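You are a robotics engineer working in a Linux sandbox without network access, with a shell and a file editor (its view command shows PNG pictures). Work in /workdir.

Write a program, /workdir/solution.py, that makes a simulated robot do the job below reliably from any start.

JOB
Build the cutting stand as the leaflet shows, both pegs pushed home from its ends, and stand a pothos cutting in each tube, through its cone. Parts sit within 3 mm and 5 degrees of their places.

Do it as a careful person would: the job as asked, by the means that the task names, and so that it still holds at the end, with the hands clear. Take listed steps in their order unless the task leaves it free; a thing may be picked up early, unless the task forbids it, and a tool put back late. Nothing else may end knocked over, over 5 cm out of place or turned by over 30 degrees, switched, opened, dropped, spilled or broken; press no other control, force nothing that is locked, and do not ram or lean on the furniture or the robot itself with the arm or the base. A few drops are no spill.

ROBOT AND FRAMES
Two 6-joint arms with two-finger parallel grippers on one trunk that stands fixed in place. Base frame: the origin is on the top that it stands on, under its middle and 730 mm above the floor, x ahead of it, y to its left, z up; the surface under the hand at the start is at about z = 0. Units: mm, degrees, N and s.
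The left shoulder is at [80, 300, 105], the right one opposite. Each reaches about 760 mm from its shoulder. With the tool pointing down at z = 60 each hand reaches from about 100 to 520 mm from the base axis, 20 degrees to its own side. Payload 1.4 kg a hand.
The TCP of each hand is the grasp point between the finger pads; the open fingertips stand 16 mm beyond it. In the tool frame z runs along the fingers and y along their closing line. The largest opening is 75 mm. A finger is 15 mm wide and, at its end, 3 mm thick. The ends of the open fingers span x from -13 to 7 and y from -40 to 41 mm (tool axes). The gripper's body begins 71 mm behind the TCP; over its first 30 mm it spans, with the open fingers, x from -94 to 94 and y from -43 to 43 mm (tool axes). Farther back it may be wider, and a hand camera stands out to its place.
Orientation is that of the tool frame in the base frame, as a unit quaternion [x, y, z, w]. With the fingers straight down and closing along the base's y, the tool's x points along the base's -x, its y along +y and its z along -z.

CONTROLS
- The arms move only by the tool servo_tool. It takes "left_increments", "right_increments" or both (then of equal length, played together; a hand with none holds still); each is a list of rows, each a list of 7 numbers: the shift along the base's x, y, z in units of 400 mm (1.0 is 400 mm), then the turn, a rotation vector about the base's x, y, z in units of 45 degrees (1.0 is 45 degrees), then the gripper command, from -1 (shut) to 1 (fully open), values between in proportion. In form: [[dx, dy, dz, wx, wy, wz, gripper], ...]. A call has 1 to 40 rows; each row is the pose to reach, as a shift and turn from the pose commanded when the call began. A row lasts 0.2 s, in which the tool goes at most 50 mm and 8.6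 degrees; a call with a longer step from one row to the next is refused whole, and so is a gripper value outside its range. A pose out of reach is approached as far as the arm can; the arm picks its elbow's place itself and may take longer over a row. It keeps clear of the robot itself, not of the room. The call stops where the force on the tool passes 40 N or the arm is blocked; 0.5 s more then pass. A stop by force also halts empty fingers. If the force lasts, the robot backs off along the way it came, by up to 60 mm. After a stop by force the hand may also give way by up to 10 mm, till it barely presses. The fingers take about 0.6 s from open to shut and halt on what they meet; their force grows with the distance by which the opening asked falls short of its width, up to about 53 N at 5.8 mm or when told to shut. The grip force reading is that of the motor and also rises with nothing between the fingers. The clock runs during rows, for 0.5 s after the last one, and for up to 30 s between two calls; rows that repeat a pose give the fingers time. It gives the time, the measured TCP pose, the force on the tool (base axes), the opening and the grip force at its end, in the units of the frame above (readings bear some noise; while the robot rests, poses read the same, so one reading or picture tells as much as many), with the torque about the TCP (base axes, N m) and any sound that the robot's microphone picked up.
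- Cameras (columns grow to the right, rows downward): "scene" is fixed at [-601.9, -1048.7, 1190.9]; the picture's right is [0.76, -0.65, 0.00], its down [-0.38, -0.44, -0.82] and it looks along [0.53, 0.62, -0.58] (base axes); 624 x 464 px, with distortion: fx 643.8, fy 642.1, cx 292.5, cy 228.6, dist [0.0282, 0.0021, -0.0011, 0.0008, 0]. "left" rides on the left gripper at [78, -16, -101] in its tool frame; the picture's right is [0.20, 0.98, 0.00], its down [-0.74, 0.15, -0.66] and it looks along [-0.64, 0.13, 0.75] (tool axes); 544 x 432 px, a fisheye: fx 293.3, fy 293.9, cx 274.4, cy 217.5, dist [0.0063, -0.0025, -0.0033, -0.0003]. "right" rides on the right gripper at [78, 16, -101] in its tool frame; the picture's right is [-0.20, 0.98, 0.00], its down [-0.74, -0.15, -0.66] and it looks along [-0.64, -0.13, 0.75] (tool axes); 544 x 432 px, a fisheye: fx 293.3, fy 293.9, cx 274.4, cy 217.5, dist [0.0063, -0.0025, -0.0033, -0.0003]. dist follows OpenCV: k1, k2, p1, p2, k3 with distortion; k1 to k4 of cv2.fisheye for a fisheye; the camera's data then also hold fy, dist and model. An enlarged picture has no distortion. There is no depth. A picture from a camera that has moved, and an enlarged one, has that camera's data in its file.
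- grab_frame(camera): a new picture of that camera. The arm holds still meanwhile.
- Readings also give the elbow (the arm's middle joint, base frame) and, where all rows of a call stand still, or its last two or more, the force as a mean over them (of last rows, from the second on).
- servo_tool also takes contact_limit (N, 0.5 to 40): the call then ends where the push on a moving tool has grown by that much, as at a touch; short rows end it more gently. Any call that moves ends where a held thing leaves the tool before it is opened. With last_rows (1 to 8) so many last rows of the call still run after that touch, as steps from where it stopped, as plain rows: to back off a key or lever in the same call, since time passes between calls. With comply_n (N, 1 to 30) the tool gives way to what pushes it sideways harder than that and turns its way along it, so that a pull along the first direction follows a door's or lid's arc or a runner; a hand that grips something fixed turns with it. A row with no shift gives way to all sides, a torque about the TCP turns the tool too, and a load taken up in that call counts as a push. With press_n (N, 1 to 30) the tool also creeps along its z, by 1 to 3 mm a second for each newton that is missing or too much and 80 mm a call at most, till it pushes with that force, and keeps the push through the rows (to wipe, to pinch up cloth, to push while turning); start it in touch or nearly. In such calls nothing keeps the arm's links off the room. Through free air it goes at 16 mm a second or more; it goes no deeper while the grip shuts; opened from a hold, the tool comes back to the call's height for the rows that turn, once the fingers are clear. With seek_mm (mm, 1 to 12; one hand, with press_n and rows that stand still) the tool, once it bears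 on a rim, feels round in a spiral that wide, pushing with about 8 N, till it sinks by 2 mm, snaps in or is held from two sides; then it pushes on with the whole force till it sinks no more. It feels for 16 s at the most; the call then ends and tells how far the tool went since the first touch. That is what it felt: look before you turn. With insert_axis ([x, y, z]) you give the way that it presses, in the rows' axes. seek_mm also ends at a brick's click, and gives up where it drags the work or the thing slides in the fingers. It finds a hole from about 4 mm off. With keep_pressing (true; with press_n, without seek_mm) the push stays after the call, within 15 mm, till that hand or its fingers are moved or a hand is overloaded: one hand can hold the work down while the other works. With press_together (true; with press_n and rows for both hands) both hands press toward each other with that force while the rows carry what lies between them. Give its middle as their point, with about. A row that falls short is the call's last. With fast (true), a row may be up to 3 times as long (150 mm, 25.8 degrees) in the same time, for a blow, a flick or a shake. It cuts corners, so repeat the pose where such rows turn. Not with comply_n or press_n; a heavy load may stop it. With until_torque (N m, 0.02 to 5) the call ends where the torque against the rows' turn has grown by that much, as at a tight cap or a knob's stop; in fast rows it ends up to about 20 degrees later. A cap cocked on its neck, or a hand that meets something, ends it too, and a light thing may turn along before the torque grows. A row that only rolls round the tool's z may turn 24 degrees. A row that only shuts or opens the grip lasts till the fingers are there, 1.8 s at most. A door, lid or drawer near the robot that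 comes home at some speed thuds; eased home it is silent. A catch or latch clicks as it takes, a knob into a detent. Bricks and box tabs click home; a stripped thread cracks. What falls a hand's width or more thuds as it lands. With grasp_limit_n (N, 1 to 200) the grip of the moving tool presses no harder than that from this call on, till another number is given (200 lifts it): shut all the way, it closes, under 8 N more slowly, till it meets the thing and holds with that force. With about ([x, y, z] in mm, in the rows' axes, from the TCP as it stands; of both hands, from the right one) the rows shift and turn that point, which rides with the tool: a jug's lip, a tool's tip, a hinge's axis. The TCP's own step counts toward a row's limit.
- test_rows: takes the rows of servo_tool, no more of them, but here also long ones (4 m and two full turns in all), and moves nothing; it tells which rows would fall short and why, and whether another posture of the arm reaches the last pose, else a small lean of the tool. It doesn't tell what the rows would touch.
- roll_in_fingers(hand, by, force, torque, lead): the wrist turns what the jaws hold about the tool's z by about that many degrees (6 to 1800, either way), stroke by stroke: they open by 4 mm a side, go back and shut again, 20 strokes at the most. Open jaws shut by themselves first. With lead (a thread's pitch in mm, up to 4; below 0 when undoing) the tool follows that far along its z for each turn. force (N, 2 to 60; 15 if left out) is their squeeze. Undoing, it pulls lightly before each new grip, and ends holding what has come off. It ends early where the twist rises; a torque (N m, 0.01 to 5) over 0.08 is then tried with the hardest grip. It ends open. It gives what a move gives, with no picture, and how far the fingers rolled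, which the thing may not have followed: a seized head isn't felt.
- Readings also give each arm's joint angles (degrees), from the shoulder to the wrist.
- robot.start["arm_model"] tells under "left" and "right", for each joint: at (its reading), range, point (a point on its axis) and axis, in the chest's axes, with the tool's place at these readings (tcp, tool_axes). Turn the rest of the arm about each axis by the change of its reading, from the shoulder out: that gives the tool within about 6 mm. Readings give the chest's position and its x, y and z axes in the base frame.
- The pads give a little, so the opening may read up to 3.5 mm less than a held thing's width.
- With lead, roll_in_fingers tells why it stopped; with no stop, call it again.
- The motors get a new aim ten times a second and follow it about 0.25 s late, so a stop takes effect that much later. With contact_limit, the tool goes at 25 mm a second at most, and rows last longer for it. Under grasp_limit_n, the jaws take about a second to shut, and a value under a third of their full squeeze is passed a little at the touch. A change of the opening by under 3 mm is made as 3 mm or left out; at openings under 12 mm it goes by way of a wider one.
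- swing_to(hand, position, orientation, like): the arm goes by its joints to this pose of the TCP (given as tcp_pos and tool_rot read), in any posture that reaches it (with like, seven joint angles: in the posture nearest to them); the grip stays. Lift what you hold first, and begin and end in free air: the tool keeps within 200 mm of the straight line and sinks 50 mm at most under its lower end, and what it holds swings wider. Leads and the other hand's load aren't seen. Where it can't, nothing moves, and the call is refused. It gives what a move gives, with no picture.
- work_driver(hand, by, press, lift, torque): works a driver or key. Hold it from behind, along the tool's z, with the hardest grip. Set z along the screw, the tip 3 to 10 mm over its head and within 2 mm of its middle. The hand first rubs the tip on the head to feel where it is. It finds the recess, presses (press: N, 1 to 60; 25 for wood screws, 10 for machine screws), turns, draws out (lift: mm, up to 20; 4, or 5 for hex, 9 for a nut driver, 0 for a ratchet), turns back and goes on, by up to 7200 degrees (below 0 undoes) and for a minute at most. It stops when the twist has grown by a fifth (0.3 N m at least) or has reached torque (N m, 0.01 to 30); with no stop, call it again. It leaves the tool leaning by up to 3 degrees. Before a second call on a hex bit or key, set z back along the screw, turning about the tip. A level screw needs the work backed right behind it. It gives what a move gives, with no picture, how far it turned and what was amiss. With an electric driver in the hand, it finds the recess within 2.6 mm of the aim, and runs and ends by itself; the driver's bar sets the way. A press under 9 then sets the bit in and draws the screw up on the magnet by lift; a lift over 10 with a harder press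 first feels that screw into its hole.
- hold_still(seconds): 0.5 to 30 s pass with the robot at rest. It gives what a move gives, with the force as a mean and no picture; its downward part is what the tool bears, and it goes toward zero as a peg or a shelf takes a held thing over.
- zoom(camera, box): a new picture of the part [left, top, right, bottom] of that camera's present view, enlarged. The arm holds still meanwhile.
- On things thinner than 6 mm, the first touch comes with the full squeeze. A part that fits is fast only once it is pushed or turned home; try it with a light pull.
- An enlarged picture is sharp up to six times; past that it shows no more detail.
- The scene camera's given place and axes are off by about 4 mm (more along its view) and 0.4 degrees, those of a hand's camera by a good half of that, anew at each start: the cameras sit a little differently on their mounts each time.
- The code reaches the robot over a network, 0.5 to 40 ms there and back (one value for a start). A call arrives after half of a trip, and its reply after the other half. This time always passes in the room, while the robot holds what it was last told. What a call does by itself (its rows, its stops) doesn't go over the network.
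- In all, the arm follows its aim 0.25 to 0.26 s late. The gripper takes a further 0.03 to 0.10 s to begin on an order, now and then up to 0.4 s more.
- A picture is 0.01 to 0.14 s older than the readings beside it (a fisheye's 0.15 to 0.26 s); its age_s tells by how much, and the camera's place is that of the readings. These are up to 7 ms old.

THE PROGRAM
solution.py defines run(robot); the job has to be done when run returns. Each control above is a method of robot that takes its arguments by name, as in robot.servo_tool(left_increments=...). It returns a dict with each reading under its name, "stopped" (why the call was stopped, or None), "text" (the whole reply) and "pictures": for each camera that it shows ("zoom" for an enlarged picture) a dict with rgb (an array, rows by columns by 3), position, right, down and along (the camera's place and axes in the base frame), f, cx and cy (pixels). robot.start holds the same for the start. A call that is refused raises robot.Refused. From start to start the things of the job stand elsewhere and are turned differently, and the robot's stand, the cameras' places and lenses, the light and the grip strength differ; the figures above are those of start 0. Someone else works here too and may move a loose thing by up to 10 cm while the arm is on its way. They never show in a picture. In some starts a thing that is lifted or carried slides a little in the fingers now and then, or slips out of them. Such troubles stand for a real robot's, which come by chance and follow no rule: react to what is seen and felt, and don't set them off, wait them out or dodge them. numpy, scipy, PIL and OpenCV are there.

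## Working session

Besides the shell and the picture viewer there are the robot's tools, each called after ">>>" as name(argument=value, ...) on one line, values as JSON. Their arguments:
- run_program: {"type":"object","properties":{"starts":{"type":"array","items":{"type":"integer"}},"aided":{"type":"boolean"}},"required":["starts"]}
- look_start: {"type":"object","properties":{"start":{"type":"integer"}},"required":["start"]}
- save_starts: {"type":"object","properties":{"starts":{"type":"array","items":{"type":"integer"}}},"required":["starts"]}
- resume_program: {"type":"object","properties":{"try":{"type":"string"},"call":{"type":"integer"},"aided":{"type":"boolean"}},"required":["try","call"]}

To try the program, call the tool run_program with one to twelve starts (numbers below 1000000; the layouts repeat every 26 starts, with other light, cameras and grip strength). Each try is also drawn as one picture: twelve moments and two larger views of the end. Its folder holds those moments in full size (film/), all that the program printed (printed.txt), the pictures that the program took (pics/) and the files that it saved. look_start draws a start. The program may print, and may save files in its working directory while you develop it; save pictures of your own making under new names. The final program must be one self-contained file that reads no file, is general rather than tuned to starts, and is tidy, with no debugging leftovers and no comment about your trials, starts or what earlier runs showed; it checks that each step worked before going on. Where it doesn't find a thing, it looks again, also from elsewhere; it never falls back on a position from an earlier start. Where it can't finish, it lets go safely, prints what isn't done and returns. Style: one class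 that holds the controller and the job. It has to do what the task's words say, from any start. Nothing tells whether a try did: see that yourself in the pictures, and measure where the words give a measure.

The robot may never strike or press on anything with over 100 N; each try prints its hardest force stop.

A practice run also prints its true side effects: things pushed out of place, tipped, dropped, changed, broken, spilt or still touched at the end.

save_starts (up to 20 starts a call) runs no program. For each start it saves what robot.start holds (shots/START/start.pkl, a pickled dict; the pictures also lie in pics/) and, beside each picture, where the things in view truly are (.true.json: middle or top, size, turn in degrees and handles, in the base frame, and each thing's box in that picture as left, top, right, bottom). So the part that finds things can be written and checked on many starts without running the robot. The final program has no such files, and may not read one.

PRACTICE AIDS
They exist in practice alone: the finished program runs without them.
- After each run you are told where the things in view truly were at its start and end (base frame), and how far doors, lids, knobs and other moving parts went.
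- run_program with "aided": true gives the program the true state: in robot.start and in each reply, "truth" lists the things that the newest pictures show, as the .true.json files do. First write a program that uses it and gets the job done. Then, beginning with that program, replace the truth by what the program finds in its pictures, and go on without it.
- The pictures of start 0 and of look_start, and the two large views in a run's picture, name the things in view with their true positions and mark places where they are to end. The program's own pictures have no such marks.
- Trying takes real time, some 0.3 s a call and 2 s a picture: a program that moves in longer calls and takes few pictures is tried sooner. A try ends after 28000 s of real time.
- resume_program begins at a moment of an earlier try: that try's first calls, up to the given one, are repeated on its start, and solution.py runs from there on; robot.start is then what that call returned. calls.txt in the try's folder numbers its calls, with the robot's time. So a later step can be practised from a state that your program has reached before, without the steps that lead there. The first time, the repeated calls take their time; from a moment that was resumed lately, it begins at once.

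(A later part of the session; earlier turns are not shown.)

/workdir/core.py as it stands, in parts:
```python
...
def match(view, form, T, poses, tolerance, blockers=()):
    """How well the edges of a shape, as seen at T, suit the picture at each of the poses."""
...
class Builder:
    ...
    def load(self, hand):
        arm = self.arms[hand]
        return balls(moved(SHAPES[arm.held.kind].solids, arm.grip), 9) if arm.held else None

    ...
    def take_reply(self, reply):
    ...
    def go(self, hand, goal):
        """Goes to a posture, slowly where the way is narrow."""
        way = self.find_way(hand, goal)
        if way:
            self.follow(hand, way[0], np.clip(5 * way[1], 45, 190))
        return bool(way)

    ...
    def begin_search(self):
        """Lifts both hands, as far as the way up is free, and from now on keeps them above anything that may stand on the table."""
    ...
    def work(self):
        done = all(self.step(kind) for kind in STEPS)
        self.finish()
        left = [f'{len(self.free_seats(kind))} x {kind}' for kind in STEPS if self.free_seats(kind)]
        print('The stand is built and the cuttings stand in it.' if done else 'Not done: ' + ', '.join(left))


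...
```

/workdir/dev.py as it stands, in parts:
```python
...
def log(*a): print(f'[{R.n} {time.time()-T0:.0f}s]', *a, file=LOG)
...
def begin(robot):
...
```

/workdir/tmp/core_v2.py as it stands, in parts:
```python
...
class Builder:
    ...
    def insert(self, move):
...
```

```bash
cd /workdir; sed -n 1880,2250p core.py; cat dev.py dev_b.py | head -250
```

```text
            return
        host, thing.host = thing.host, None
        if host:
            host.lost, before = True, host.T
            self.find_lost(host)
            thing.T = host.T @ inverse(before) @ thing.T
            if norm((host.T - before)[:3, 3]) > 6 and self.look_closely(thing, [thing.T]):
                return
        body = corners(self.solids([thing]))[:, :2]
        for reach, count in ((130, 7), (260, 9), (2000, 25), (2000, 15)):
            region = np.maximum(body.min(0) - reach, TABLE[0]) // CELL * CELL, np.minimum(body.max(0) + reach, TABLE[1])
            views += self.scan(region, count, views)
            if self.search(thing, views, region):
                return
        raise RuntimeError(f'the {thing.kind} cannot be found')

    def sight_cutting_in_hand(self, hand, views, spread):
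        """The held cutting's pose in the tool frame, and how well the views bear that out."""
        thing, tool = self.arms[hand].held, self.tool(hand)
        pivot = axes(np.cross(tool[:3, 1], thing.T[:3, 2]), tool[:3, 1], thing.T[:3, 2], tool[:3, 3])
        maps = self.greens(views, thing)
        T = fit_cutting(views, maps, thing.T, pivot, np.array(spread), self.rng)[0]
        return Record(T=inverse(tool) @ T, share=green_share(views, maps, T) - 0.15)

    def note_grip(self, hand, found):
        arm = self.arms[hand]
        if found.share > 0.45:
            arm.grip, arm.held.T = found.T, self.tool(hand) @ found.T
        return found.share > 0.45

    def check_grip(self, hand):
        """Looks at what the hand holds and notes how it sits between the fingers; of a cutting, this tells only that it is there."""
        arm, tool = self.arms[hand], self.tool(hand)
        thing, form, blockers = arm.held, SHAPES[arm.held.kind], self.blockers(arm.held)
        body, spread = corners(self.solids([thing])), SWIVELLING if thing.kind == 'plate' else SLIDING
        view = self.look(hand, body, 12)
        if thing.kind == 'cutting':
            return self.sight_cutting_in_hand(hand, [view], (1, 0.5, 4, 0.5, 10, 12)).share > 0.45
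        fits = [locate_held(view, form, tool, arm.grip, 6, spread, blockers)]
        if fits[0].share < 0.7:
            view = self.look(hand, np.vstack([body, body - (0, 0, 50)]), 20)
            for slid in (0, 18, 36, 54):
                grip = shift(*-slid * tool[2, :3] * (1, 0, 1)) @ arm.grip
                fits.append(locate_held(view, form, tool, grip, 13, spread, blockers))
                fits[-1].share -= 0.04 + slid / 600
                if min(distance(s, np.zeros((1, 3))) for s in moved(form.solids, fits[-1].T)) > 16:
                    fits.pop()
        return self.note_grip(hand, max(fits, key=lambda found: found.share))

    def witness_grip(self, hand, views):
        """Notes how a thing sits between the fingers, as the other hand's views show it."""
        thing = self.arms[hand].held
        if thing.kind == 'cutting':
            return any(self.note_grip(hand, self.sight_cutting_in_hand(hand, views, spread)) for spread in ((3, 3, 4, 3, 7, 14), (4, 4, 14, 5, 25, 50)))
        found = locate(views, SHAPES[thing.kind], thing.T, 6, SEATED, self.blockers(thing))
        return self.note_grip(hand, Record(T=inverse(self.tool(hand)) @ found.T, share=found.share * min(found.count / 40, 1)))

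    def sight_seat(self, move):
        """Measures the held part and the stand; where the hand's own camera cannot see both, the other hand's does."""
        hand, kind, way = move.hand, move.thing.kind, ENTRIES[move.thing.kind]
        lookout = self.board.T @ way.lookout @ inverse(self.board.T) @ self.tool(hand, self.aim_at_seat(move, way.depth + 12))
        self.go_to(hand, lookout)
        self.settle(hand, lookout, tries=1)
        gripped = kind != 'cutting' and self.check_grip(hand)
        if gripped and kind != 'rail' and self.find_stand([self.look(hand, self.round_seat(move.seat))]):
            return
        points = np.vstack([corners(self.solids([move.thing])), self.round_seat(move.seat)[1::2]])
        for _ in range(2):
            views = self.close_views(points, 3, self.blockers(move.thing), 35)
            if not views:
                raise RuntimeError(f'the other hand cannot look at the {kind}')
            gripped, stands = self.witness_grip(hand, views) or gripped, self.find_stand(views)
            if gripped and stands:
                break
        self.park(OTHER[hand])
        if not stands:
            self.board.lost = True
            raise RuntimeError('the stand is not where it was')
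        if not gripped:
            raise RuntimeError(f'the {kind} cannot be seen in the hand')

    # ------------------------------------------------------------ handling

    def hover(self, move, T):
        """Brings the open hand to where it begins its way to a grip at T."""
        self.set_fingers(move.hand, move.part.opening)
        self.go_to(move.hand, shift(*move.take.way) @ T)
        self.settle(move.hand, shift(*move.take.way) @ T, tries=1)

    def close_in(self, move, T):
        """Takes the open fingers round a thing; fingertips that belong on the table are set down on it."""
        hand, way = move.hand, unit(move.take.way)
        lowest = apply(T, hand_balls(hand, move.part.opening)[:, :3])[:, 2].min()
        for back, tolerance in ((20, 1.2), (7 if lowest < 2 else 0, 1.0)):
            self.glide(hand, shift(*back * way) @ T, 30)
            self.settle(hand, shift(*back * way) @ T, tolerance, tries=3)
        if lowest < 2:
            self.glide(hand, shift(z=-lowest - 2) @ T, 12)

    def holds(self, move):
        return self.arms[move.hand].opening > 1.5 and self.reply[move.hand + '_finger_force'] > 0.6

    def holds_well(self, move):
        return self.holds(move) and -4.5 < self.arms[move.hand].opening - move.part.width < 2.5

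    def pinch(self, hand):
        """Closes the fingers lightly on a stem.

        Under a force limit, the first touch would come with the full squeeze. So an opening just short of the stem's width is
        asked for, as often as it takes for the fingers to stop where they hold it.
        """
        opening, forces = 4.7, []
        for count in range(1, 25):
            self.set_fingers(hand, opening, grasp_limit_n=200)
            forces.append(self.reply[hand + '_finger_force'])
            if forces[-1] > np.interp(count, (8, 16), (3, 1.8)):
                return
            if count % 4 == 0 and max(forces[-4:]) < 1.2:
                opening -= 0.3
            self.set_fingers(hand, self.rng.uniform(8.5, 12))

    def take(self, move):
        hand, thing, part, arm = move.hand, move.thing, move.part, self.arms[move.hand]
        self.hover(move, thing.T @ move.grip)
        if not self.find_again(hand, thing):
            thing.lost = True
            raise RuntimeError(f'the {thing.kind} is not where it was')
        if thing.seat is not None:
            return
        thing.lost = True
        self.close_in(move, thing.T @ move.grip)
        self.pinch(hand) if thing.kind == 'cutting' else self.set_fingers(hand, 0, grasp_limit_n=part.force)
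        if not self.holds_well(move):
            self.let_go(hand, part.opening, move.take.way)
            raise RuntimeError(f'the fingers missed the {thing.kind}')
        off = untwist(inverse(self.tool(hand)) @ thing.T @ move.grip) * (1, 0, 1, 0, 1, 0)
        arm.held, arm.move, arm.grip = thing, move, twist(off) @ inverse(move.grip)
        thing.host, thing.views, thing.lost = None, None, False
        self.glide(hand, move.take.stations[-1] @ inverse(move.take.stations[0]) @ self.tool(hand))
        if not (self.check_grip(hand) or self.holds_well(move)):
            self.lose(hand)

    def let_go(self, hand, opening, way):
        self.arms[hand].held = None
        self.command(hand, np.tile(self.arms[hand].read, (2, 1)))
        self.set_fingers(hand, opening)
        self.glide(hand, shift(*way) @ self.tool(hand))
        self.settle(hand, self.tool(hand), tries=1)

    def release(self, move, T):
        """Lets go of a thing that should now rest at T, and looks whether it does."""
        thing = move.thing
        thing.T, thing.lost, thing.host = T, True, None if move.seat is None else self.board
        self.let_go(move.hand, move.part.opening, move.leave.way)
        if thing.kind != 'cutting':
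            self.find_again(move.hand, thing)
            thing.lost |= move.seat is not None and thing.seat is None and thing.kind != 'peg'

    def to_tool(self, move):
        """The tool's pose in the frame of the place that the held thing is to take; a cutting may take it with any roll."""
        T = move.turn @ inverse(self.arms[move.hand].grip)
        return turn('z', -untwist(T @ inverse(move.turn @ move.grip))[5]) @ T if move.thing.kind == 'cutting' else T

    def set_down(self, move):
        hand, place = move.hand, move.leave.stations[0]
        self.go_to(hand, move.leave.stations[-1] @ self.to_tool(move))
        self.check_grip(hand)
        T = place @ self.to_tool(move)
        self.glide(hand, shift(z=12) @ T)
        self.settle(hand, shift(z=12) @ T, 2)
        self.glide(hand, shift(z=-2) @ T, 15)
        move.thing.moves += 1
        self.release(move, toppled(move.thing.kind, place) @ move.turn)

    def put_away(self, hand):
        """Sets down a thing that could not be brought to where it was meant to go; if nowhere else, then where it came from."""
        arm = self.arms[hand]
        move, thing = arm.move, arm.held
        self.back_out(move)
        part = Record(**{**vars(move.part), 'grips': inverse(arm.grip)[None], 'cost': np.zeros(1), 'symmetry': np.eye(4)[None]})
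        takes = {h: Record(cost=np.array([0 if h == hand else np.inf]), turn=np.eye(4)[None], way=[move.take.way], stations=move.take.stations)
                 for h in SIDE}
        thing.T = move.take.stations[0].copy()
        moves = (self.places_for(thing, part, takes, rest) for rest in self.rests_for(thing))
        arm.move = next(filter(None, moves), Record(**{**vars(move), 'leave': move.take, 'turn': np.eye(4), 'seat': None}))
        self.set_down(arm.move)

    # ------------------------------------------------------------ fitting

    def aim_at_seat(self, move, gap, x=0.0, y=0.0, tilt=0.0, push_x=0.0, push_y=0.0, push=0.0):
        """The postures for the held part so far short of its seat, with its foot so far aside, so tilted and so pushed.

        x and y run away from the wrist. A part that is deep in its hole swings about the rim.
        """
        kind, way, to_tool = move.thing.kind, ENTRIES[move.thing.kind], self.to_tool(move)
        sx, sy = np.where((inverse(way.frame) @ move.turn @ move.grip)[:2, 2] < 0, -1, 1)
        swing = np.degrees((way.depth - gap > 45) / np.maximum(way.depth - gap, 1))
        aside = shift(sx * x, sy * y) @ turn('y', sx * (way.tilt[0] * tilt - swing * x)) @ turn('x', sy * (swing * y - way.tilt[1] * tilt))
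        force = np.stack(np.broadcast_arrays(sx * push_x, sy * push_y, -push), -1) @ (self.board.T @ move.seat @ way.frame)[:3, :3].T
        poses = self.before_seat(kind, move.seat, gap, aside) @ to_tool
        return self.pressing(move.hand, poses, apply(inverse(to_tool), way.foot).mean(0), force)

    def left_to_go(self, move):
        return self.offset(move.thing, move.seat)[0]

    def line_up(self, move, *aim):
        """Brings the held part, in free air, exactly before its seat."""
        self.follow(move.hand, self.aim_at_seat(move, *np.transpose([aim])), 40)
        foot = apply(inverse(self.to_tool(move)), ENTRIES[move.thing.kind].foot)
        self.settle(move.hand, self.tool(move.hand, self.aim_at_seat(move, *aim)), 1.2, foot)

    def feel_in(self, move, error):
        """Sets the held part on the rim of its seat and slides it to where it drops in."""
        hand, way = move.hand, ENTRIES[move.thing.kind]
        rim, (x, y) = way.depth, way.slides[0, :2] + error
        self.line_up(move, rim + 10, x, y, 1)
        path = [(rim + 10, x, y, 1, 0, 0, 0), (rim - 1, x, y, 1, 0, 0, 0)]
        for gap, (dx, dy, push_x, push_y) in zip(np.linspace(rim - 1, rim - 3, len(way.slides)), way.slides):
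            path.append((gap, dx + error[0], dy + error[1], 1, push_x, push_y, way.push))
        path.append((rim - 6, 0, 0, 0.3, 0, 0, way.push / 2))
        self.follow(hand, self.aim_at_seat(move, *np.transpose(path)), way.speed)
        self.wiggle(hand, self.aim_at_seat(move, rim - 7, push=way.push / 2))
        return self.left_to_go(move) < rim - 4

    def push_in(self, move):
        """Works a part that has found its seat in all the way, with more force where it sticks."""
        hand, kind, way = move.hand, move.thing.kind, ENTRIES[move.thing.kind]
        gaps = np.linspace(way.depth - 7, way.last, int(np.ceil((way.depth - 7 - way.last) / 20)) + 1)
        for start, goal in zip(gaps, gaps[1:]):
            self.wiggle(hand, self.aim_at_seat(move, np.linspace(start, goal, len(GENTLE))))
            for push in way.push * np.array([1, 2]):
                if self.left_to_go(move) > goal + (4 if goal > way.last else 1.5) or (goal == 0 and push == way.push):
                    self.wiggle(hand, self.aim_at_seat(move, max(goal, self.left_to_go(move) - 3), push=push))
            if kind == 'rail':
                self.check_grip(hand)
        return self.left_to_go(move) < {'rail': 10, 'peg': 23}.get(kind, 3)

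    def lower_in(self, move, error):
        """Lowers a round part into its seat and stirs it, under a light push, where it catches."""
        hand, way = move.hand, ENTRIES[move.thing.kind]
        gap = way.depth + 8
        self.line_up(move, gap, *error)
        for goal in (way.depth - 8, way.last) if move.thing.kind == 'tube' else (way.last,):
            self.follow(hand, self.aim_at_seat(move, np.linspace(gap, goal, 8)), 25)
            for k in range(13):
                x, y = min(k * 1.5, 2 + k / 4) * np.array([np.cos(1.3 * k), np.sin(1.3 * k)])
                self.wiggle(hand, self.aim_at_seat(move, max(goal, self.left_to_go(move) - 3), x, y, 0, x / 6, y / 6, way.push), GENTLE[5:])
                if self.left_to_go(move) < goal + way.leeway[0] - 0.5:
                    break
            else:
                return False
            gap = goal
        self.wiggle(hand, self.aim_at_seat(move, way.last, push=way.push / 2), GENTLE[7:])
        return True

    def back_out(self, move):
        """Draws the held part out of its seat, if it is in or at it."""
        if move.seat is not None:
            (gap, aside), hover = self.offset(move.thing, move.seat), ENTRIES[move.thing.kind].depth + 12
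            if gap < hover - 3 and aside < 40:
                out = (self.board.T @ move.seat @ ENTRIES[move.thing.kind].frame)[:3, 2]
                self.glide(move.hand, shift(*(hover - gap) * out) @ self.tool(move.hand), 25)

    def mount(self, move):
        kind, way = move.thing.kind, ENTRIES[move.thing.kind]
        for attempt in range(8):
            self.sight_seat(move)
            error = self.rng.normal(size=2) * min(attempt / 2, 1.2)
            if self.feel_in(move, error) and self.push_in(move) if len(way.slides) else self.lower_in(move, error):
                return self.release(move, self.before_seat(kind, move.seat, self.left_to_go(move) if kind == 'peg' else 0) @ move.turn)
            self.back_out(move)
        raise RuntimeError(f'the {kind} does not go into its seat')

    def squeeze_home(self, peg):
        """Squeezes a peg that sticks in its hole; the opening of the fingers tells whether its head has met the upright."""
        seat = self.nearest_seat(peg)
        stations = (self.board.T @ seat)[None]
        ways = {hand: self.access(hand, peg, SQUEEZE, stations, SQUEEZE.symmetry, usable, self.stand()) for hand, usable in self.usable(SQUEEZE).items()}
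        move = self.best_move(peg, SQUEEZE, ways, ways)
        if not move:
            raise RuntimeError('no hand can squeeze the peg home')
        hand, way = move.hand, unit(move.take.way)
        self.hover(move, self.board.T @ seat @ move.grip)
        self.find_stand([self.look(hand, self.round_seat(seat))])
        T, peg.lost = self.board.T @ seat @ shift(x=min(20 - self.offset(peg, seat)[0], 0)) @ move.grip, True
        self.glide(hand, shift(*8 * way) @ T)
        self.settle(hand, shift(*8 * way) @ T, 1.0)
        self.wiggle(hand, self.reach(hand, shift(*np.outer(way, np.linspace(8, 0, len(GENTLE)))) @ T))
        self.set_fingers(hand, 0, grasp_limit_n=200)
        self.set_fingers(hand, 0)
        home = abs(self.arms[hand].opening - SQUEEZE.width) < 1
        self.let_go(hand, SQUEEZE.opening, move.take.way)
        if not self.find_again(hand, peg):
            self.find_lost(peg)
        if home and peg.host is self.board:
            self.accept(peg)
        if peg.seat is None:
            peg.mishaps += 1
            raise RuntimeError('the peg is not home yet')

    # ------------------------------------------------------------ the job

    def advance(self, kind):
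        """Does the next thing that a step needs."""
        holding, lost = [hand for hand in SIDE if self.arms[hand].held], [t for t in self.things if t.lost]
        if holding:
            return self.put_away(holding[0])
        if not self.board:
            return self.survey()
        if lost:
            return self.find_lost(lost[0])
        if not self.loose(kind):
            return self.take_stock()
        self.searching = False
        for peg in self.loose('peg'):
            if peg.host is self.board:
                return self.squeeze_home(peg)
        move = self.next_move(kind, self.free_seats(kind))
        if not move:
            raise RuntimeError(f'no {kind} can be brought to its seat')
        move.thing.mishaps += 1
        self.take(move)
        if self.arms[move.hand].held:
            self.set_down(move) if move.seat is None else self.mount(move)
        move.thing.mishaps -= 1

    def step(self, kind):
        """Works at a step until all its seats are filled; False if troubles do not end."""
        troubles = 0
        for _ in range(12 * len(STEPS[kind]) + 20):
            if not self.free_seats(kind) or troubles > 6 + 2 * len(STEPS[kind]):
                break
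            try:
                self.advance(kind)
            except Exception as trouble:
                troubles += 1
                print(f'{kind}: {trouble}')
        return not self.free_seats(kind)

    def lay_down(self, hand):
        """Lowers what the hand holds until it bears on something, and lets go."""
        arm = self.arms[hand]
        a = self.solve(hand, shift(z=-np.arange(0, 600, 4)) @ self.tool(hand))
        a = a[:np.cumprod(self.slack(hand, a) > -1).sum()]
        gaps = self.clearance(hand, a, self.obstacles(hand), load=self.load(hand))
        self.follow(hand, a[:np.cumprod(gaps > 0).sum() + 1], 30)
        self.let_go(hand, arm.move.part.opening, (0, 0, HOVER))

    def finish(self):
        """Frees the hands and takes them clear of everything."""
        for hand, arm in self.arms.items():
            for action in (self.put_away, self.lay_down, self.park):
                try:
                    if arm.held or action == self.park:
                        action(hand)
                except Exception as trouble:
                    print(trouble)

    def work(self):
        done = all(self.step(kind) for kind in STEPS)
        self.finish()
        left = [f'{len(self.free_seats(kind))} x {kind}' for kind in STEPS if self.free_seats(kind)]
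        print('The stand is built and the cuttings stand in it.' if done else 'Not done: ' + ', '.join(left))


def run(robot):
    Builder(robot).work()

import sys, pickle, time, glob, re, traceback
np.set_printoptions(precision=1, suppress=True, linewidth=200)
LOG = open('log.txt', 'w', buffering=1); T0 = time.time()
START = int(re.search(r'start(\d+)', os.getcwd()).group(1)) if 'start' in os.getcwd() else -1
def log(*a): print(f'[{R.n} {time.time()-T0:.0f}s]', *a, file=LOG)
class Spy:
    def __init__(s, r): s.r, s.n, s.start, s.Refused, s.t = r, 0, r.start, r.Refused, r.start['time_s']
    def __getattr__(s, k):
        def f(**kw):
            try: rep = getattr(s.r, k)(**kw)
            except s.Refused as x: log('REFUSED', k, x, kw); raise
            s.n += 1; s.t = rep.get('time_s', s.t)
            if rep.get('stopped') or 'press_n' in kw or 'sound' in rep: log('REPLY', k, 'tcp', rep.get('left_tcp_pos'), rep.get('right_tcp_pos'), {a: v for a, v in kw.items() if 'incr' not in a}, rep.get('stopped'), [l for l in rep['text'].split('\n') if not re.match(r'(left|right|chest|time_s)', l)])
            return rep
        return f
def checkpoint(b, tag):
    b.take_reply(b.robot.hold_still(seconds=0.5))
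    pickle.dump((R.n, {k: v for k, v in b.__dict__.items() if k not in ('robot', 'scan')}), open(f'/workdir/state/{START}_{R.t:.1f}.pkl', 'wb'))
    log('CHECKPOINT', tag, 'call', R.n, f'{START}_{R.t:.1f}')
def fmt(T): return f'({T[0,3]:.1f},{T[1,3]:.1f},{T[2,3]:.1f} yaw {yaw_of(T):.1f} tilt {np.degrees(np.arccos(min(1,T[2,2]))):.1f})'
PIC = [0]
def save(view, items, tag):
    im = np.ascontiguousarray((view.image // 64).astype(np.uint8))
    for form, T, bl in items:
        if form is SHAPES['cutting']: cv2.polylines(im, [pixels(view, apply(inverse(view.C) @ T, CUTTING_OUTLINE)).astype(np.int32)], False, (255, 0, 0), 1); continue
        for p in visible_edges(view, form, T, bl, 7)[1]: cv2.circle(im, (int(p[0]*16+.5), int(p[1]*16+.5)), 12, (255, 0, 0), -1, cv2.LINE_AA, 4)
    u = view.C[2, :2]; im = np.ascontiguousarray(np.rot90(im, int(np.round(np.arctan2(u[0], -u[1]) / np.pi * 2)) % 4))
    PIC[0] += 1; cv2.putText(im, f'{PIC[0]} c{R.n} {tag}', (4, 20), 0, .7, (255, 255, 0), 2)
    cv2.imwrite(f'v{PIC[0]:03d}_{tag.split()[0]}.jpg', im[..., ::-1])
def keep(tag, views, *args):
    V = [Record(**{**v.__dict__, 'image': cv2.imencode('.jpg', (v.image // 64).astype(np.uint8), [1, 97])[1]}) for v in views]
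    pickle.dump((tag, R.n, V, args), open(f'k{PIC[0]:03d}.pkl', 'wb'))
_bf = best_fit
def best_fit(views, form, T, poses, scores, spread, blockers=()):
    r = _bf(views, form, T, poses, scores, spread, blockers)
    caller = sys._getframe(1).f_code.co_name
    if caller in ('locate', 'locate_along'):
        name = next((k for k, v in SHAPES.items() if v is form), 'stand')
        if 0 < len(views) < 5:
            for v in views: save(v, [(form, r.T, blockers)], f'{name} {r.share:.2f}')
            keep(caller, views, form if name == 'stand' else name, T, spread, blockers, r.T)
        log(caller, name, len(views), f'pic {PIC[0]} share {r.share:.2f} n {r.count}', 'moved', untwist(inverse(T) @ r.T), fmt(r.T))
    return r
_held = locate_held
def locate_held(view, form, tool, grip, doubt, spread, blockers):
    r = _held(view, form, tool, grip, doubt, spread, blockers); save(view, [(form, tool @ r.T, blockers)], f'held {r.share:.2f}')
    keep('held', [view], next(k for k, v in SHAPES.items() if v is form), tool, grip, doubt, blockers, r.T)
    log('held', f'pic {PIC[0]} share {r.share:.2f} n {r.count}', 'slid', untwist(r.T @ inverse(grip)))
    return r
def wrap(name, show):
    f = getattr(Builder, name)
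    def g(self, *a, **k):
        r = f(self, *a, **k); m = show(self, r, *a, **k)
        if m is not None: log(name, m)
        return r
    setattr(Builder, name, g)
wrap('settle', lambda b, r, h, T, tolerance=.7, points=((0, 0, 0),), **k: f'{r} {(apply(b.tool(h), points) - apply(T, points)).ravel()} rot {untwist(b.tool(h) @ inverse(T))[3:]}')
LAST = [None]
def once(m):
    if m != LAST[0]: LAST[0] = m; return m
wrap('left_to_go', lambda b, r, m: once(f'{r:.1f} {untwist(inverse(b.board.T @ m.seat) @ m.thing.T @ inverse(m.turn))} F {b.reply[m.hand + "_contact_force"]} w {b.arms[m.hand].opening}'))
for name in ('set_down', 'mount'): wrap(name, lambda b, r, m: f'=== {m.thing.kind}{m.thing.serial} ' + st(b, m.thing))
def st(b, t): return f"{'SEATED' if t.seat is not None else 'LOST' if t.lost else 'loose'} host {t.host and t.host.kind} {fmt(t.T)}"
for name in ('find_lost', 'squeeze_home'): wrap(name, lambda b, r, t, *a: f'=== {t.kind}{t.serial} ' + st(b, t))
wrap('offset', lambda b, r, t, s: f'{t.kind}{t.serial} gap {r[0]:.1f} aside {r[1]:.1f}' if sys._getframe(2).f_code.co_name == 'host_of' and r[1] < 40 else None)
class Abort(BaseException): pass
TROUBLES = []; MAXTROUBLE = 6; MAXTIME = 5400
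_adv = Builder.advance
def advance(self, kind):
    if self.board: checkpoint(self, kind)
    if time.time() - T0 > MAXTIME: print('abort: time'); raise Abort
    try: return _adv(self, kind)
    except (RuntimeError, R.Refused) as x:
        log('=== TROUBLE', x, [f.name for f in traceback.extract_tb(x.__traceback__)][2:]); TROUBLES.append(str(x))
        if len(TROUBLES) >= MAXTROUBLE or TROUBLES.count(str(x)) >= 3: print('abort:', TROUBLES); raise Abort
        raise
    except Exception: log(traceback.format_exc()); print('crash', traceback.format_exc().splitlines()[-1]); raise Abort
Builder.advance = advance
_take = Builder.take
def take(self, m): log(f'=== take {m.thing.kind}{m.thing.serial} ' + desc(self, m)); return _take(self, m)
Builder.take = take
_fc = fit_cutting
def fit_cutting(views, maps, T, pivot, spread, rng, lying=False):
    r = _fc(views, maps, T, pivot, spread, rng, lying)
    if len(views) < 8:
        for v in views[-1:] if len(views) > 4 else views: save(v, [(SHAPES['cutting'], r[0], [])], f'cutting {r[1]:.2f}')
        keep('cutting', views, T, pivot, spread, r)
        log('fit_cutting', len(views), f'pic {PIC[0]} score {r[1]:.2f}', untwist(inverse(pivot) @ r[0] @ inverse(T) @ pivot), fmt(r[0]))
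    return r
wrap('set_fingers', lambda b, r, h, o, **k: f'{h} {o} -> {b.arms[h].opening} force {b.reply[h + "_finger_force"]}')
wrap('go', lambda b, r, h, a: None if r else f'FAILED {h} {a}')
def desc(b, m):
    G = m.grip; T = m.thing.T @ G; f = [i for i, p in enumerate(GRIPS[m.thing.kind]) if p is m.part]
    return f"{fmt(m.thing.T)} {m.hand}{f} cost {m.cost:.1f} {'seat %.0f' % m.seat[0,3] if m.seat is not None else 'RELAY ' + fmt(m.leave.stations[0])} tcp {G[:3,3].round()} lean {np.degrees(np.arccos(-G[2,2])):.0f} a {b.solve(m.hand,T).round()}"
def chart(b, views):
    c = overhead(views, 8, TABLE, [])
    im = np.clip(np.exp(c[..., :1] + c[..., 1:2] * np.array([.5, 0, -.5]) + c[..., 2:3] * np.array([-.3, .7, -.3])) * 1.6, 0, 255).astype(np.uint8)
    for t in b.things:
        for s in moved(SHAPES[t.kind].solids, t.T):
            cv2.polylines(im, [cv2.convexHull(((corners([s])[:, :2] - TABLE[0]) / CELL)[:, ::-1].astype(np.int32))], True, (255, 0, 0), 1)
    cv2.imwrite('map.png', im[::-1, ::-1, ::-1])
def begin(robot):
    global R
    R = Spy(robot)
    if robot.start['time_s'] < 1: return Builder(R)
    else:
        b = Builder.__new__(Builder); b.robot = R
        f = min(glob.glob(f'/workdir/state/{START}_*.pkl'), key=lambda f: abs(float(f[:-4].split('_')[-1]) - R.t))
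        R.n, d = pickle.load(open(f, 'rb')); b.__dict__.update(d); log('resumed', f, R.t)
    return b
_stock = Builder.take_stock
def take_stock(b):
    V = []; sc = b.scan
    def scan(*a): v = sc(*a); V.extend(v); log('scan', len(v), [k for k in INVENTORY if b.missing(k)]); return v
    b.scan = scan
    try: _stock(b)
    finally: del b.scan
    chart(b, V); keep('survey', V); os.rename(f'k{PIC[0]:03d}.pkl', 'survey.pkl')
    for t in b.things: log(t.serial, t.kind, fmt(t.T))
    log('=== missing', [k for k in INVENTORY if b.missing(k)], 'cpu', time.process_time())
Builder.take_stock = take_stock
_search = Builder.search
def search(b, thing, views, region):
    PIC[0] += 1; keep('search', views, thing.serial, region); log('search', f'k{PIC[0]:03d}', len(views), region); return _search(b, thing, views, region)
Builder.search = search
_gs = green_share
def green_share(views, maps, T):
    r = _gs(views, maps, T); log('green_share', f'{r:.2f} marks', int(green_marks(views, maps, T[None])[1][0] @ CUTTING_MARKS[:, 3].clip(0))); return r
_wa = warmth
def warmth(views, form, T, blockers):
    r = _wa(views, form, T, blockers); log('warmth', f'{r:.2f}'); return r
def run(robot):
    b = begin(robot)
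    try:
        b.work()
        log('=== END', [k for k in STEPS if b.free_seats(k)], 'sim', R.t, 'cpu', time.process_time())
    except Abort: pass
```

```bash
cd /workdir; sed -n 1219,1237p core.py; grep -E "===|FAILED|REFUSED|REPLY" runs/032_start177/log.txt | cut -c1-420 | head -12; echo; grep -E "===|FAILED|REFUSED|REPLY" runs/032_start173/log.txt | cut -c1-330 | tail -22
```

```text
            raise RuntimeError(f'the {hand} arm cannot reach that far')
        return a

    def glide(self, hand, T, speed=35):
        """Takes the tool to a pose on the straight way."""
        here = self.tool(hand)
        step = untwist(inverse(here) @ T)
        shares = np.linspace(0, 1, int(max(norm(step[:3]) / 4, norm(step[3:]) / 2)) + 2)[1:, None]
        self.follow(hand, self.reach(hand, here @ twist(shares * step)), speed)

    def wiggle(self, hand, postures, strengths=GENTLE):
        """Goes through postures, one a row, with a shake that overcomes the friction of the joints and of a tight fit."""
        shake = (strengths * (-1) ** np.arange(len(strengths)))[:, None] * SHAKE
        self.command(hand, self.motor_angles(hand, postures) + shake)
        self.arms[hand].play = 0.0

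    def pressing(self, hand, poses, point, force):
        """The postures to aim at, so that the tool stays at these poses while a point of it presses with a force."""
        a = self.reach(hand, poses)
[146 190s] REFUSED servo_tool row 1 steps farther than a row can; nothing moved {'right_increments': [[0.0888044976543194, -0.05950523004606104, -0.054811846096624636, -0.009019810714828772, -0.30252109408276434, 0.000201079746415335, 1.0]]}
[146 190s] === TROUBLE row 1 steps farther than a row can; nothing moved ['survey', 'take_stock', 'take_stock', 'scan', 'scan', 'tour', 'g', 'go', 'follow', 'command', 'f', 'call', '_answer']
[147 192s] REFUSED servo_tool row 1 steps farther than a row can; nothing moved {'right_increments': [[0.09035328393212076, -0.0608233492778616, -0.054791995676546607, -0.009253024013817744, -0.30480745650549085, -0.002809548856961529, 1.0]]}
[147 192s] === TROUBLE row 1 steps farther than a row can; nothing moved ['take_stock', 'take_stock', 'scan', 'scan', 'tour', 'park', 'g', 'go', 'follow', 'command', 'f', 'call', '_answer']
[148 194s] REFUSED servo_tool row 1 steps farther than a row can; nothing moved {'right_increments': [[0.0903554803076971, -0.06082586359758224, -0.05477154992116141, -0.009240341920658882, -0.30486634203045876, -0.002814138478505869, 1.0]]}
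[148 194s] === TROUBLE row 1 steps farther than a row can; nothing moved ['take_stock', 'take_stock', 'scan', 'scan', 'tour', 'park', 'g', 'go', 'follow', 'command', 'f', 'call', '_answer']

[606 1455s] go FAILED right [-70.  -8.  62.  75.   0.   0.]
[617 1478s] go FAILED right [ 57.7  25.4  41.3  66.6 -18.8 113. ]
[617 1478s] go FAILED right [ 53.1  20.5  58.5  83.  -40.8  98.2]
[617 1479s] go FAILED right [-43.2  -4.1  83.1  83.  -44.3 103.6]
[617 1480s] go FAILED right [ 37.8   7.4  44.9  83.  -48.8 113. ]
[617 1481s] go FAILED right [-10.8  22.5  46.1  83.  -16.2  70.9]
[617 1483s] go FAILED right [ 31.3 -23.4 116.1  83.   24.6 -97.3]
[617 1484s] go FAILED right [-73.  -10.3  81.2  83.    1.2 113. ]
[617 1485s] go FAILED right [-79.6   1.9  63.3  79.  -36.2 113. ]
[617 1487s] go FAILED right [ -34.2  -26.1   94.4   83.    25.  -113. ]
[617 1487s] go FAILED right [  98.4  -20.5   85.1   82.9   33.2 -113. ]
[617 1488s] go FAILED right [  -5.1   -0.5   80.8   58.    35.8 -113. ]
[617 1489s] go FAILED right [-109.4   -8.3   67.7   83.   -38.   113. ]
[617 1491s] === TROUBLE the board cannot be found ['g', 'find_lost']
[618 1502s] REFUSED servo_tool row 1 steps farther than a row can; nothing moved {'left_increments': [[0.14198068736792976, -0.052863905148027183, -0.029269733005549626, -0.0914999155232313, -0.1261553959559385, -0.13038534634661977, 0.8666666666666667]]}
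[618 1502s] === TROUBLE row 1 steps farther than a row can; nothing moved ['g', 'find_lost', 'look_closely', 'close_views', 'tour', 'park', 'g', 'go', 'follow', 'command', 'f', 'call', '_answer']
[619 1505s] go FAILED right [-70.  -8.  62.  75.   0.   0.]
[619 1505s] go FAILED left [-49.5  19.   77.4  47.8   0.  -80.8]
[619 1507s] REFUSED servo_tool row 1 steps farther than a row can; nothing moved {'left_increments': [[0.141981846298385, -0.05288072679770295, -0.029272450788689498, -0.09151085470398815, -0.1261485739336712, -0.13040235634214487, 0.8666666666666667]]}
[619 1507s] === TROUBLE row 1 steps farther than a row can; nothing moved ['g', 'find_lost', 'look_closely', 'close_views', 'tour', 'g', 'go', 'follow', 'command', 'f', 'call', '_answer']
[620 1509s] REFUSED servo_tool row 1 steps farther than a row can; nothing moved {'left_increments': [[0.14198420758290659, -0.052899540879234624, -0.02928191494894463, -0.09151252929882923, -0.12615021823455175, -0.130422925298632, 0.8666666666666667]]}
[620 1509s] === TROUBLE row 1 steps farther than a row can; nothing moved ['g', 'find_lost', 'look_closely', 'close_views', 'tour', 'park', 'g', 'go', 'follow', 'command', 'f', 'call', '_answer']
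```

```bash
cd /workdir; tail -12 runs/032_start177/calls.txt | cut -c1-400; ls runs/032_start177 | head -30; sed -n '/^\[14[0-6] /p' runs/032_start177/log.txt | cut -c1-200 | head; sed -n '/^61[4-9]/p' runs/032_start173/calls.txt | cut -c1-300; ls state | grep -E "^(177|173)_"
```

```text
137 246.7 s zoom
138 249.0 s servo_tool
139 250.0 s hold_still
140 250.0 s zoom
141 253.0 s servo_tool
142 254.0 s hold_still
143 254.0 s zoom
144 255.1 s servo_tool
145 256.1 s hold_still
146 256.2 s zoom
147 257.2 s hold_still
148 259.5 s hold_still
calls.txt
film
film.png
k003.pkl
k006.pkl
k009.pkl
k012.pkl
log.txt
pics
printed.txt
solution.py
v001_board.jpg
v002_board.jpg
v003_board.jpg
v004_board.jpg
v005_board.jpg
v006_board.jpg
v007_board.jpg
v008_board.jpg
v009_board.jpg
v010_board.jpg
v011_board.jpg
v012_board.jpg
[146 190s] REFUSED servo_tool row 1 steps farther than a row can; nothing moved {'right_increments': [[0.0888044976543194, -0.05950523004606104, -0.054811846096624636, -0.009019810714828772, -0.302521
[146 190s] === TROUBLE row 1 steps farther than a row can; nothing moved ['survey', 'take_stock', 'take_stock', 'scan', 'scan', 'tour', 'g', 'go', 'follow', 'command', 'f', 'call', '_answer']
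614 1514.9 s hold_still
615 1514.9 s zoom
616 1515.8 s servo_tool
617 1516.7 s servo_tool
618 1532.6 s hold_still
619 1534.6 s hold_still
173_1095.8.pkl
173_1322.8.pkl
173_1532.6.pkl
173_1534.6.pkl
173_1538.4.pkl
173_385.9.pkl
173_468.9.pkl
173_543.5.pkl
173_671.6.pkl
173_750.7.pkl
173_796.4.pkl
173_878.8.pkl
173_920.1.pkl
177_257.2.pkl
177_259.5.pkl
```

```bash
cd /workdir/tmp; cat pl.py | head -70; python3 - <<'E'
import pickle,sys
sys.path.insert(0,'/workdir')
import numpy as np
np.set_printoptions(precision=1,suppress=True,linewidth=200)
import core
for f in ('177_257.2','173_1532.6'):
    n,d=pickle.load(open(f'/workdir/state/{f}.pkl','rb'))
    for h,a in d['arms'].items():
        print(f,h,'read',a.read,'spring',a.spring,'bear',a.bearing, 'zeros',a.errors[:6])
        print('   ', d['reply'][h+'_joint angles'], d['reply'][h+'_tcp_pos'], d['reply'][h+'_contact_force'])
E
```

```text
import time,os
os.environ['OMP_NUM_THREADS']='1'
from ds import *
np.set_printoptions(precision=1)
def state(n):
    F=[f'/workdir/tmp/st/{n}.pkl'] if '_' not in str(n) else glob.glob(f'/workdir/state/{n}*')
    b=Builder.__new__(Builder);b.__dict__.update(pickle.load(open(F[0],'rb'))[1]);b.measured=lambda t:True;b.searching=False
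    for t in b.things:
        t.moves=getattr(t,'moves',0);t.lost=getattr(t,'lost',False)
        if t.kind=='cutting': t.T=shift(z=max(2.7-apply(t.T,CUTTING_OUTLINE[:2])[:,2].min(),0))@t.T
    if not hasattr(b,'tabletop'): b.tabletop=np.vstack([grid((60,),(-330,330)),corners(b.solids(b.things))[:,:2]])
    for a in b.arms.values(): a.bearing=np.zeros(6)
    return b
def desc(b,m):
    if m is None: return 'NONE'
    G=m.grip;f=[i for i,p in enumerate(GRIPS[m.thing.kind]) if p is m.part][0]
    return f"{m.thing.kind[:3]}{m.thing.serial}({m.thing.T[0,3]:.0f},{m.thing.T[1,3]:.0f}) {m.hand[0]}{f} c{m.cost:.0f} L{np.degrees(np.arccos(-G[2,2])):.0f}"+('' if m.seat is not None else '>({:.0f},{:.0f})'.format(*m.leave.stations[0][:2,3]))
def draw_map(b,name='/workdir/tmp/o.png',k=1):
    im=np.full((800*k,1600*k,3),255,np.uint8)
    def px(P): return np.c_[(800-P[:,1])*k,(760-P[:,0])*k].astype(np.int32)
    for a in b.arms.values(): cv2.circle(im,tuple(px(a.foot[None,:3,3])[0].tolist()),50*k,(0,0,0),1)
    for t in b.things:
        for s in b.solids([t]): cv2.polylines(im,[cv2.convexHull(px(corners([s])))],True,(0,140,0) if t.kind=='cutting' else (0,0,200),1)
        cv2.putText(im,f'{t.kind[:2]}{t.serial}',tuple(px(t.T[None,:3,3])[0].tolist()),0,.5*k,(200,0,0))
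    if name: cv2.imwrite(name,im)
    return im
def simulate(n,verbose=False,b=None):
    b=b or state(n);t0=time.time();out=[];worst=0
    for kind,seats in STEPS.items():
        for it in range(len(seats)+8):
            free=b.free_seats(kind)
            if not free or not b.loose(kind): break
            t1=time.time();m=b.next_move(kind,free);worst=max(worst,time.time()-t1)
            if not m: pickle.dump((0,{k:v for k,v in b.__dict__.items() if k!='measured'}),open(f'/workdir/tmp/st/{n}s.pkl','wb'));return out+[f'STUCK {kind} '+str([(t.serial,t.T[:3,3].round().tolist()) for t in b.loose(kind)])],b
            if verbose or m.seat is None or m.cost>FAIR_COST: out.append(desc(b,m))
            t=m.thing
            if m.seat is None:
                t.T=shift(*b.rng.normal(size=2)*2,-2.3*(t.kind=='cutting'))@m.leave.stations[0]@m.turn;t.host=None;t.moves+=1
            else:
                t.T=b.board.T@m.seat@m.turn;t.seat=m.seat;t.host=b.board
                if kind=='cutting': t.T=t.T@shift(z=92)@turn('x',-7)@shift(z=-92)
        else: return out+['LOOP '+kind],b
    return out+[f'ok {time.time()-t0:.0f}s worst {worst:.0f}s'],b
if __name__=='__main__':
    for n in sys.argv[1:]:
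        if n!='-v': print(n,' | '.join(simulate(n,'-v' in sys.argv)[0]),flush=True)
177_257.2 left read [70.5 -8.5 61.3 78.6  0.2 -4.3] spring [ 0.3 -0.  -0.2  0.2  0.6 -0.3] bear [0. 0. 0. 0. 0. 0.] zeros [-0.4 -0.2 -0.3 -3.4 -0.3  4.2]
    [-70.5, -8.5, 0.0, 61.3, 78.6, 89.8, 4.3] [161.1, 572.8, 370.2] [1.2, -1.0, -1.5]
177_257.2 right read [ -51.3   -9.3   89.    86.6   16.4 -117.7] spring [ 88.3  -0.7  -0.1  -0.2 -70.3 173.6] bear [0. 0. 0. 0. 0. 0.] zeros [ 0.1 -0.   0.4 -2.9  1.   6.6]
    [-51.3, -9.3, 0.0, 89.0, 86.6, 106.4, -117.7] [169.3, -571.4, 257.1] [-1.2, 0.1, -1.1]
173_1532.6 left read [ -75.9   -7.1  102.4   47.8   11.8 -117.5] spring [144.8  -2.4 -40.8  24.3 -12.9 117.6] bear [0. 0. 0. 0. 0. 0.] zeros [1.5 0.8 1.  1.9 1.1 0.3]
    [75.9, -7.1, 0.0, 102.4, 47.8, 78.2, 117.5] [85.3, -96.4, 233.6] [0.0, -1.2, -0.2]
173_1532.6 right read [ 46.7   2.9 142.5 -30.9  34.5  13.8] spring [-0.  -0.1  0.1 -0.2 -0.2 -0. ] bear [0. 0. 0. 0. 0. 0.] zeros [ 0.8  0.6  0.2 -0.2 -0.8  3. ]
    [46.7, 2.9, 0.0, 142.5, -30.9, 124.5, 13.8] [397.7, -66.6, 72.1] [0.3, -0.5, 0.4]
```

```bash
cd /workdir; cat mk.sh; cat dev_b.py; python3 - <<'E'
import pickle
s=pickle.load(open('shots/0/start.pkl','rb'))
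print([j['range'] for j in s['arm_model']['right']['joints']] if 'joints' in s['arm_model']['right'] else s['arm_model']['right'])
E
```

```text
#!/bin/bash
cd /workdir; { echo "import os; os.environ['OMP_NUM_THREADS']=os.environ['OPENBLAS_NUM_THREADS']='1'"; cat core.py "$@"; } > solution.py; python3 -m py_compile solution.py
def run(robot):
    b = begin(robot)
    try:
        b.work()
        log('=== END', [k for k in STEPS if b.free_seats(k)], 'sim', R.t, 'cpu', time.process_time())
    except Abort: pass
{'at': [0.49, 26.29, 0.0, 73.81, 82.0, 89.7, 0.79], 'range': [[-148.0, 173.0], [-88.0, 118.0], [0.0, 0.0], [2.0, 175.0], [-88.0, 88.0], [2.0, 178.0], [-118.0, 118.0]], 'point': [[60.0, -300.0, -40.9], [80.0, -299.8, 0.0], [80.0, -299.8, 0.0], [196.9, -298.8, 236.7], [448.6, -296.6, 252.8], [485.4, -296.3, 177.4], [444.6, -296.5, 143.6]], 'axis': [[0.0, 0.0, 1.0], [-0.0086, 1.0, 0.0], [0.0, 0.0, 0.0], [-0.0086, 1.0, 0.0], [-0.0086, 1.0, 0.0], [-0.9993, -0.0086, 0.0367], [-0.0368, 0.0049, -0.9993]], 'slides': [False, False, False, False, False, False, False], 'tcp': [395.8, -295.7, 14.3], 'tool_axes': [[-0.9993, 0.0052, 0.0368], [0.0054, 1.0, 0.0047], [-0.0368, 0.0049, -0.9993]]}
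```

```bash
cd /workdir; cat > dev_p.py <<'E'
def run(robot):
    b = begin(robot)
    b.begin_search()
    def show(tag):
        a = b.arms['right']; print(tag, R.t, 'read', a.read, 'spring', a.spring, b.reply['stopped'], [l for l in b.reply['text'].split('\n') if not re.match(r'(left|right|chest|time_s)', l)])
    b.arms['right'].errors[5] = 6.6; b.arms['right'].errors[3] = -2.9
    for j6 in (-110, -113):
        b.go('right', np.array([-51.3, -9.3, 89, 83, 16.4, j6])); show('at limit')
        b.take_reply(b.robot.hold_still(seconds=0.5)); show('still')
        b.go('right', np.array([37, -10, 89, 83, -54, 62.])); show('away')
        b.take_reply(b.robot.hold_still(seconds=0.5)); show('still')
E
./mk.sh dev.py dev_p.py
```

```text
(no output)
```

>>> run_program(starts=[177])

```text
start 177: the program ran to its end; ended at 35 s after 10 calls; force stops 0; side effects: none; picture: runs/033_start177/film.png
truly, at the start (base frame, mm): walnut base board middle [432.0, -71.0, 12.0], turned -91.0 degrees; walnut rail middle [210.0, -23.0, 8.0], turned -82.0 degrees; walnut upright middle [555.0, -340.0, 64.0], turned -75.0 degrees; locking peg middle [321.0, 31.0, 9.0], turned 33.0 degrees; walnut upright middle [571.0, -398.0, 64.0], turned -75.0 degrees; locking peg middle [229.0, -350.0, 9.0], turned 153.0 degrees; brass name plate middle [590.0, -470.0, 28.0], turned -75.0 degrees; glass tube middle [300.0, 234.0, 53.0], turned -41.0 degrees; ceramic cone middle [316.0, -267.0, 15.0], turned 167.0 degrees; pothos cutting middle [458.0, 526.0, 15.0], turned -120.0 degrees; glass tube middle [182.0, 242.0, 53.0], turned -44.0 degrees; ceramic cone middle [355.0, -514.0, 15.0], turned -84.0 degrees; pothos cutting middle [316.0, 406.0, 19.0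], turned -79.0 degrees; glass tube middle [363.0, 247.0, 53.0], turned 171.0 degrees; ceramic cone middle [414.0, -332.0, 15.0], turned -22.0 degrees; pothos cutting middle [250.0, 444.0, 20.0], turned -166.0 degrees
truly, at the end (base frame, mm): walnut base board middle [432.0, -71.0, 12.0], turned -91.0 degrees; walnut rail middle [210.0, -23.0, 8.0], turned -82.0 degrees; walnut upright middle [555.0, -340.0, 64.0], turned -75.0 degrees; locking peg middle [321.0, 31.0, 9.0], turned 33.0 degrees; walnut upright middle [571.0, -398.0, 64.0], turned -75.0 degrees; locking peg middle [229.0, -350.0, 9.0], turned 153.0 degrees; brass name plate middle [590.0, -470.0, 28.0], turned -75.0 degrees; glass tube middle [300.0, 234.0, 53.0], turned -41.0 degrees; ceramic cone middle [316.0, -267.0, 15.0], turned 167.0 degrees; pothos cutting middle [458.0, 526.0, 15.0], turned -120.0 degrees; glass tube middle [182.0, 242.0, 53.0], turned -44.0 degrees; ceramic cone middle [355.0, -514.0, 15.0], turned -84.0 degrees; pothos cutting middle [316.0, 406.0, 19.0], turned -79.0 degrees; glass tube middle [363.0, 247.0, 53.0], turned 171.0 degrees; ceramic cone middle [414.0, -332.0, 15.0], turned -22.0 degrees; pothos cutting middle [250.0, 444.0, 20.0], turned -166.0 degrees
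at limit 11.0 read [ -51.6  -10.    88.8   86.1   16.6 -116.5] spring [-0.1 -0.   0.5  0.1  0.5 -0.5] None []
still 12.0 read [ -51.6  -10.    88.8   86.1   16.6 -116.5] spring [-0.1 -0.   0.5  0.1  0.5 -0.5] None []
away 18.5 read [ 37.  -10.4  88.3  85.7 -54.3  54.9] spring [ 0.4 -0.3  0.3 -0.6 -0.6  0.9] None []
still 19.5 read [ 37.  -10.4  88.3  85.7 -54.3  54.9] spring [ 0.4 -0.3  0.3 -0.6 -0.6  0.9] None []
at limit 26.1 read [ -50.5   -9.3   89.9   85.5   16.1 -117.4] spring [-1.2  0.4 -0.6 -0.5  0.9 -1.6] None []
still 27.1 read [ -50.6   -9.1   89.8   85.6   16.2 -117.4] spring [-1.1  0.3 -0.5 -0.5  0.9 -1.6] None []
away 33.6 read [ 37.   -9.4  87.   86.2 -53.7  54.8] spring [ 0.4 -1.4  1.  -0.7 -1.2  1. ] None []
still 34.6 read [ 37.   -9.4  87.   86.2 -53.7  54.8] spring [ 0.4 -1.4  1.  -0.7 -1.2  1. ] None []
```

```bash
cd /workdir; cat > dev_p.py <<'E'
def run(robot):
    b = begin(robot)
    last = {}
    tool = R.r.servo_tool
    class Wrap:
        def __getattr__(s, k): return getattr(robot, k)
        def servo_tool(s, **kw):
            last.clear(); last.update(kw); t = R.t
            rep = tool(**kw); n = len(next(iter(kw.values())))
            log('rows', n, 'took', rep['time_s'] - t)
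            if rep['time_s'] - t < 0.2 * n:
                print(R.n, n, rep['stopped'], rep['text'], np.array(next(iter(kw.values())))[:4].round(4).tolist(), [(a.read, a.spring) for a in b.arms.values()]); raise Abort
            if R.n > 160: raise Abort
            return rep
    R.r = Wrap()
    try: b.work()
    except Abort: pass
E
./mk.sh dev.py dev_p.py
```

```text
(no output)
```

>>> run_program(starts=[177])

```text
start 177: the program ran to its end; ended at 271 s after 162 calls; force stops 0; side effects: none; picture: runs/034_start177/film.png
truly, at the start (base frame, mm): walnut base board middle [432.0, -71.0, 12.0], turned -91.0 degrees; walnut rail middle [210.0, -23.0, 8.0], turned -82.0 degrees; walnut upright middle [555.0, -340.0, 64.0], turned -75.0 degrees; locking peg middle [321.0, 31.0, 9.0], turned 33.0 degrees; walnut upright middle [571.0, -398.0, 64.0], turned -75.0 degrees; locking peg middle [229.0, -350.0, 9.0], turned 153.0 degrees; brass name plate middle [590.0, -470.0, 28.0], turned -75.0 degrees; glass tube middle [300.0, 234.0, 53.0], turned -41.0 degrees; ceramic cone middle [316.0, -267.0, 15.0], turned 167.0 degrees; pothos cutting middle [458.0, 526.0, 15.0], turned -120.0 degrees; glass tube middle [182.0, 242.0, 53.0], turned -44.0 degrees; ceramic cone middle [355.0, -514.0, 15.0], turned -84.0 degrees; pothos cutting middle [316.0, 406.0, 19.0], turned -79.0 degrees; glass tube middle [363.0, 247.0, 53.0], turned 171.0 degrees; ceramic cone middle [414.0, -332.0, 15.0], turned -22.0 degrees; pothos cutting middle [250.0, 444.0, 20.0], turned -166.0 degrees
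truly, at the end (base frame, mm): walnut base board middle [432.0, -71.0, 12.0], turned -91.0 degrees; walnut rail middle [210.0, -23.0, 8.0], turned -82.0 degrees; walnut upright middle [555.0, -340.0, 64.0], turned -75.0 degrees; locking peg middle [321.0, 31.0, 9.0], turned 33.0 degrees; walnut upright middle [571.0, -398.0, 64.0], turned -75.0 degrees; locking peg middle [229.0, -350.0, 9.0], turned 153.0 degrees; brass name plate middle [590.0, -470.0, 28.0], turned -75.0 degrees; glass tube middle [300.0, 234.0, 53.0], turned -41.0 degrees; ceramic cone middle [316.0, -267.0, 15.0], turned 167.0 degrees; pothos cutting middle [458.0, 526.0, 15.0], turned -120.0 degrees; glass tube middle [182.0, 242.0, 53.0], turned -44.0 degrees; ceramic cone middle [355.0, -514.0, 15.0], turned -84.0 degrees; pothos cutting middle [316.0, 406.0, 19.0], turned -79.0 degrees; glass tube middle [363.0, 247.0, 53.0], turned 171.0 degrees; ceramic cone middle [414.0, -332.0, 15.0], turned -22.0 degrees; pothos cutting middle [250.0, 444.0, 20.0], turned -166.0 degrees
```

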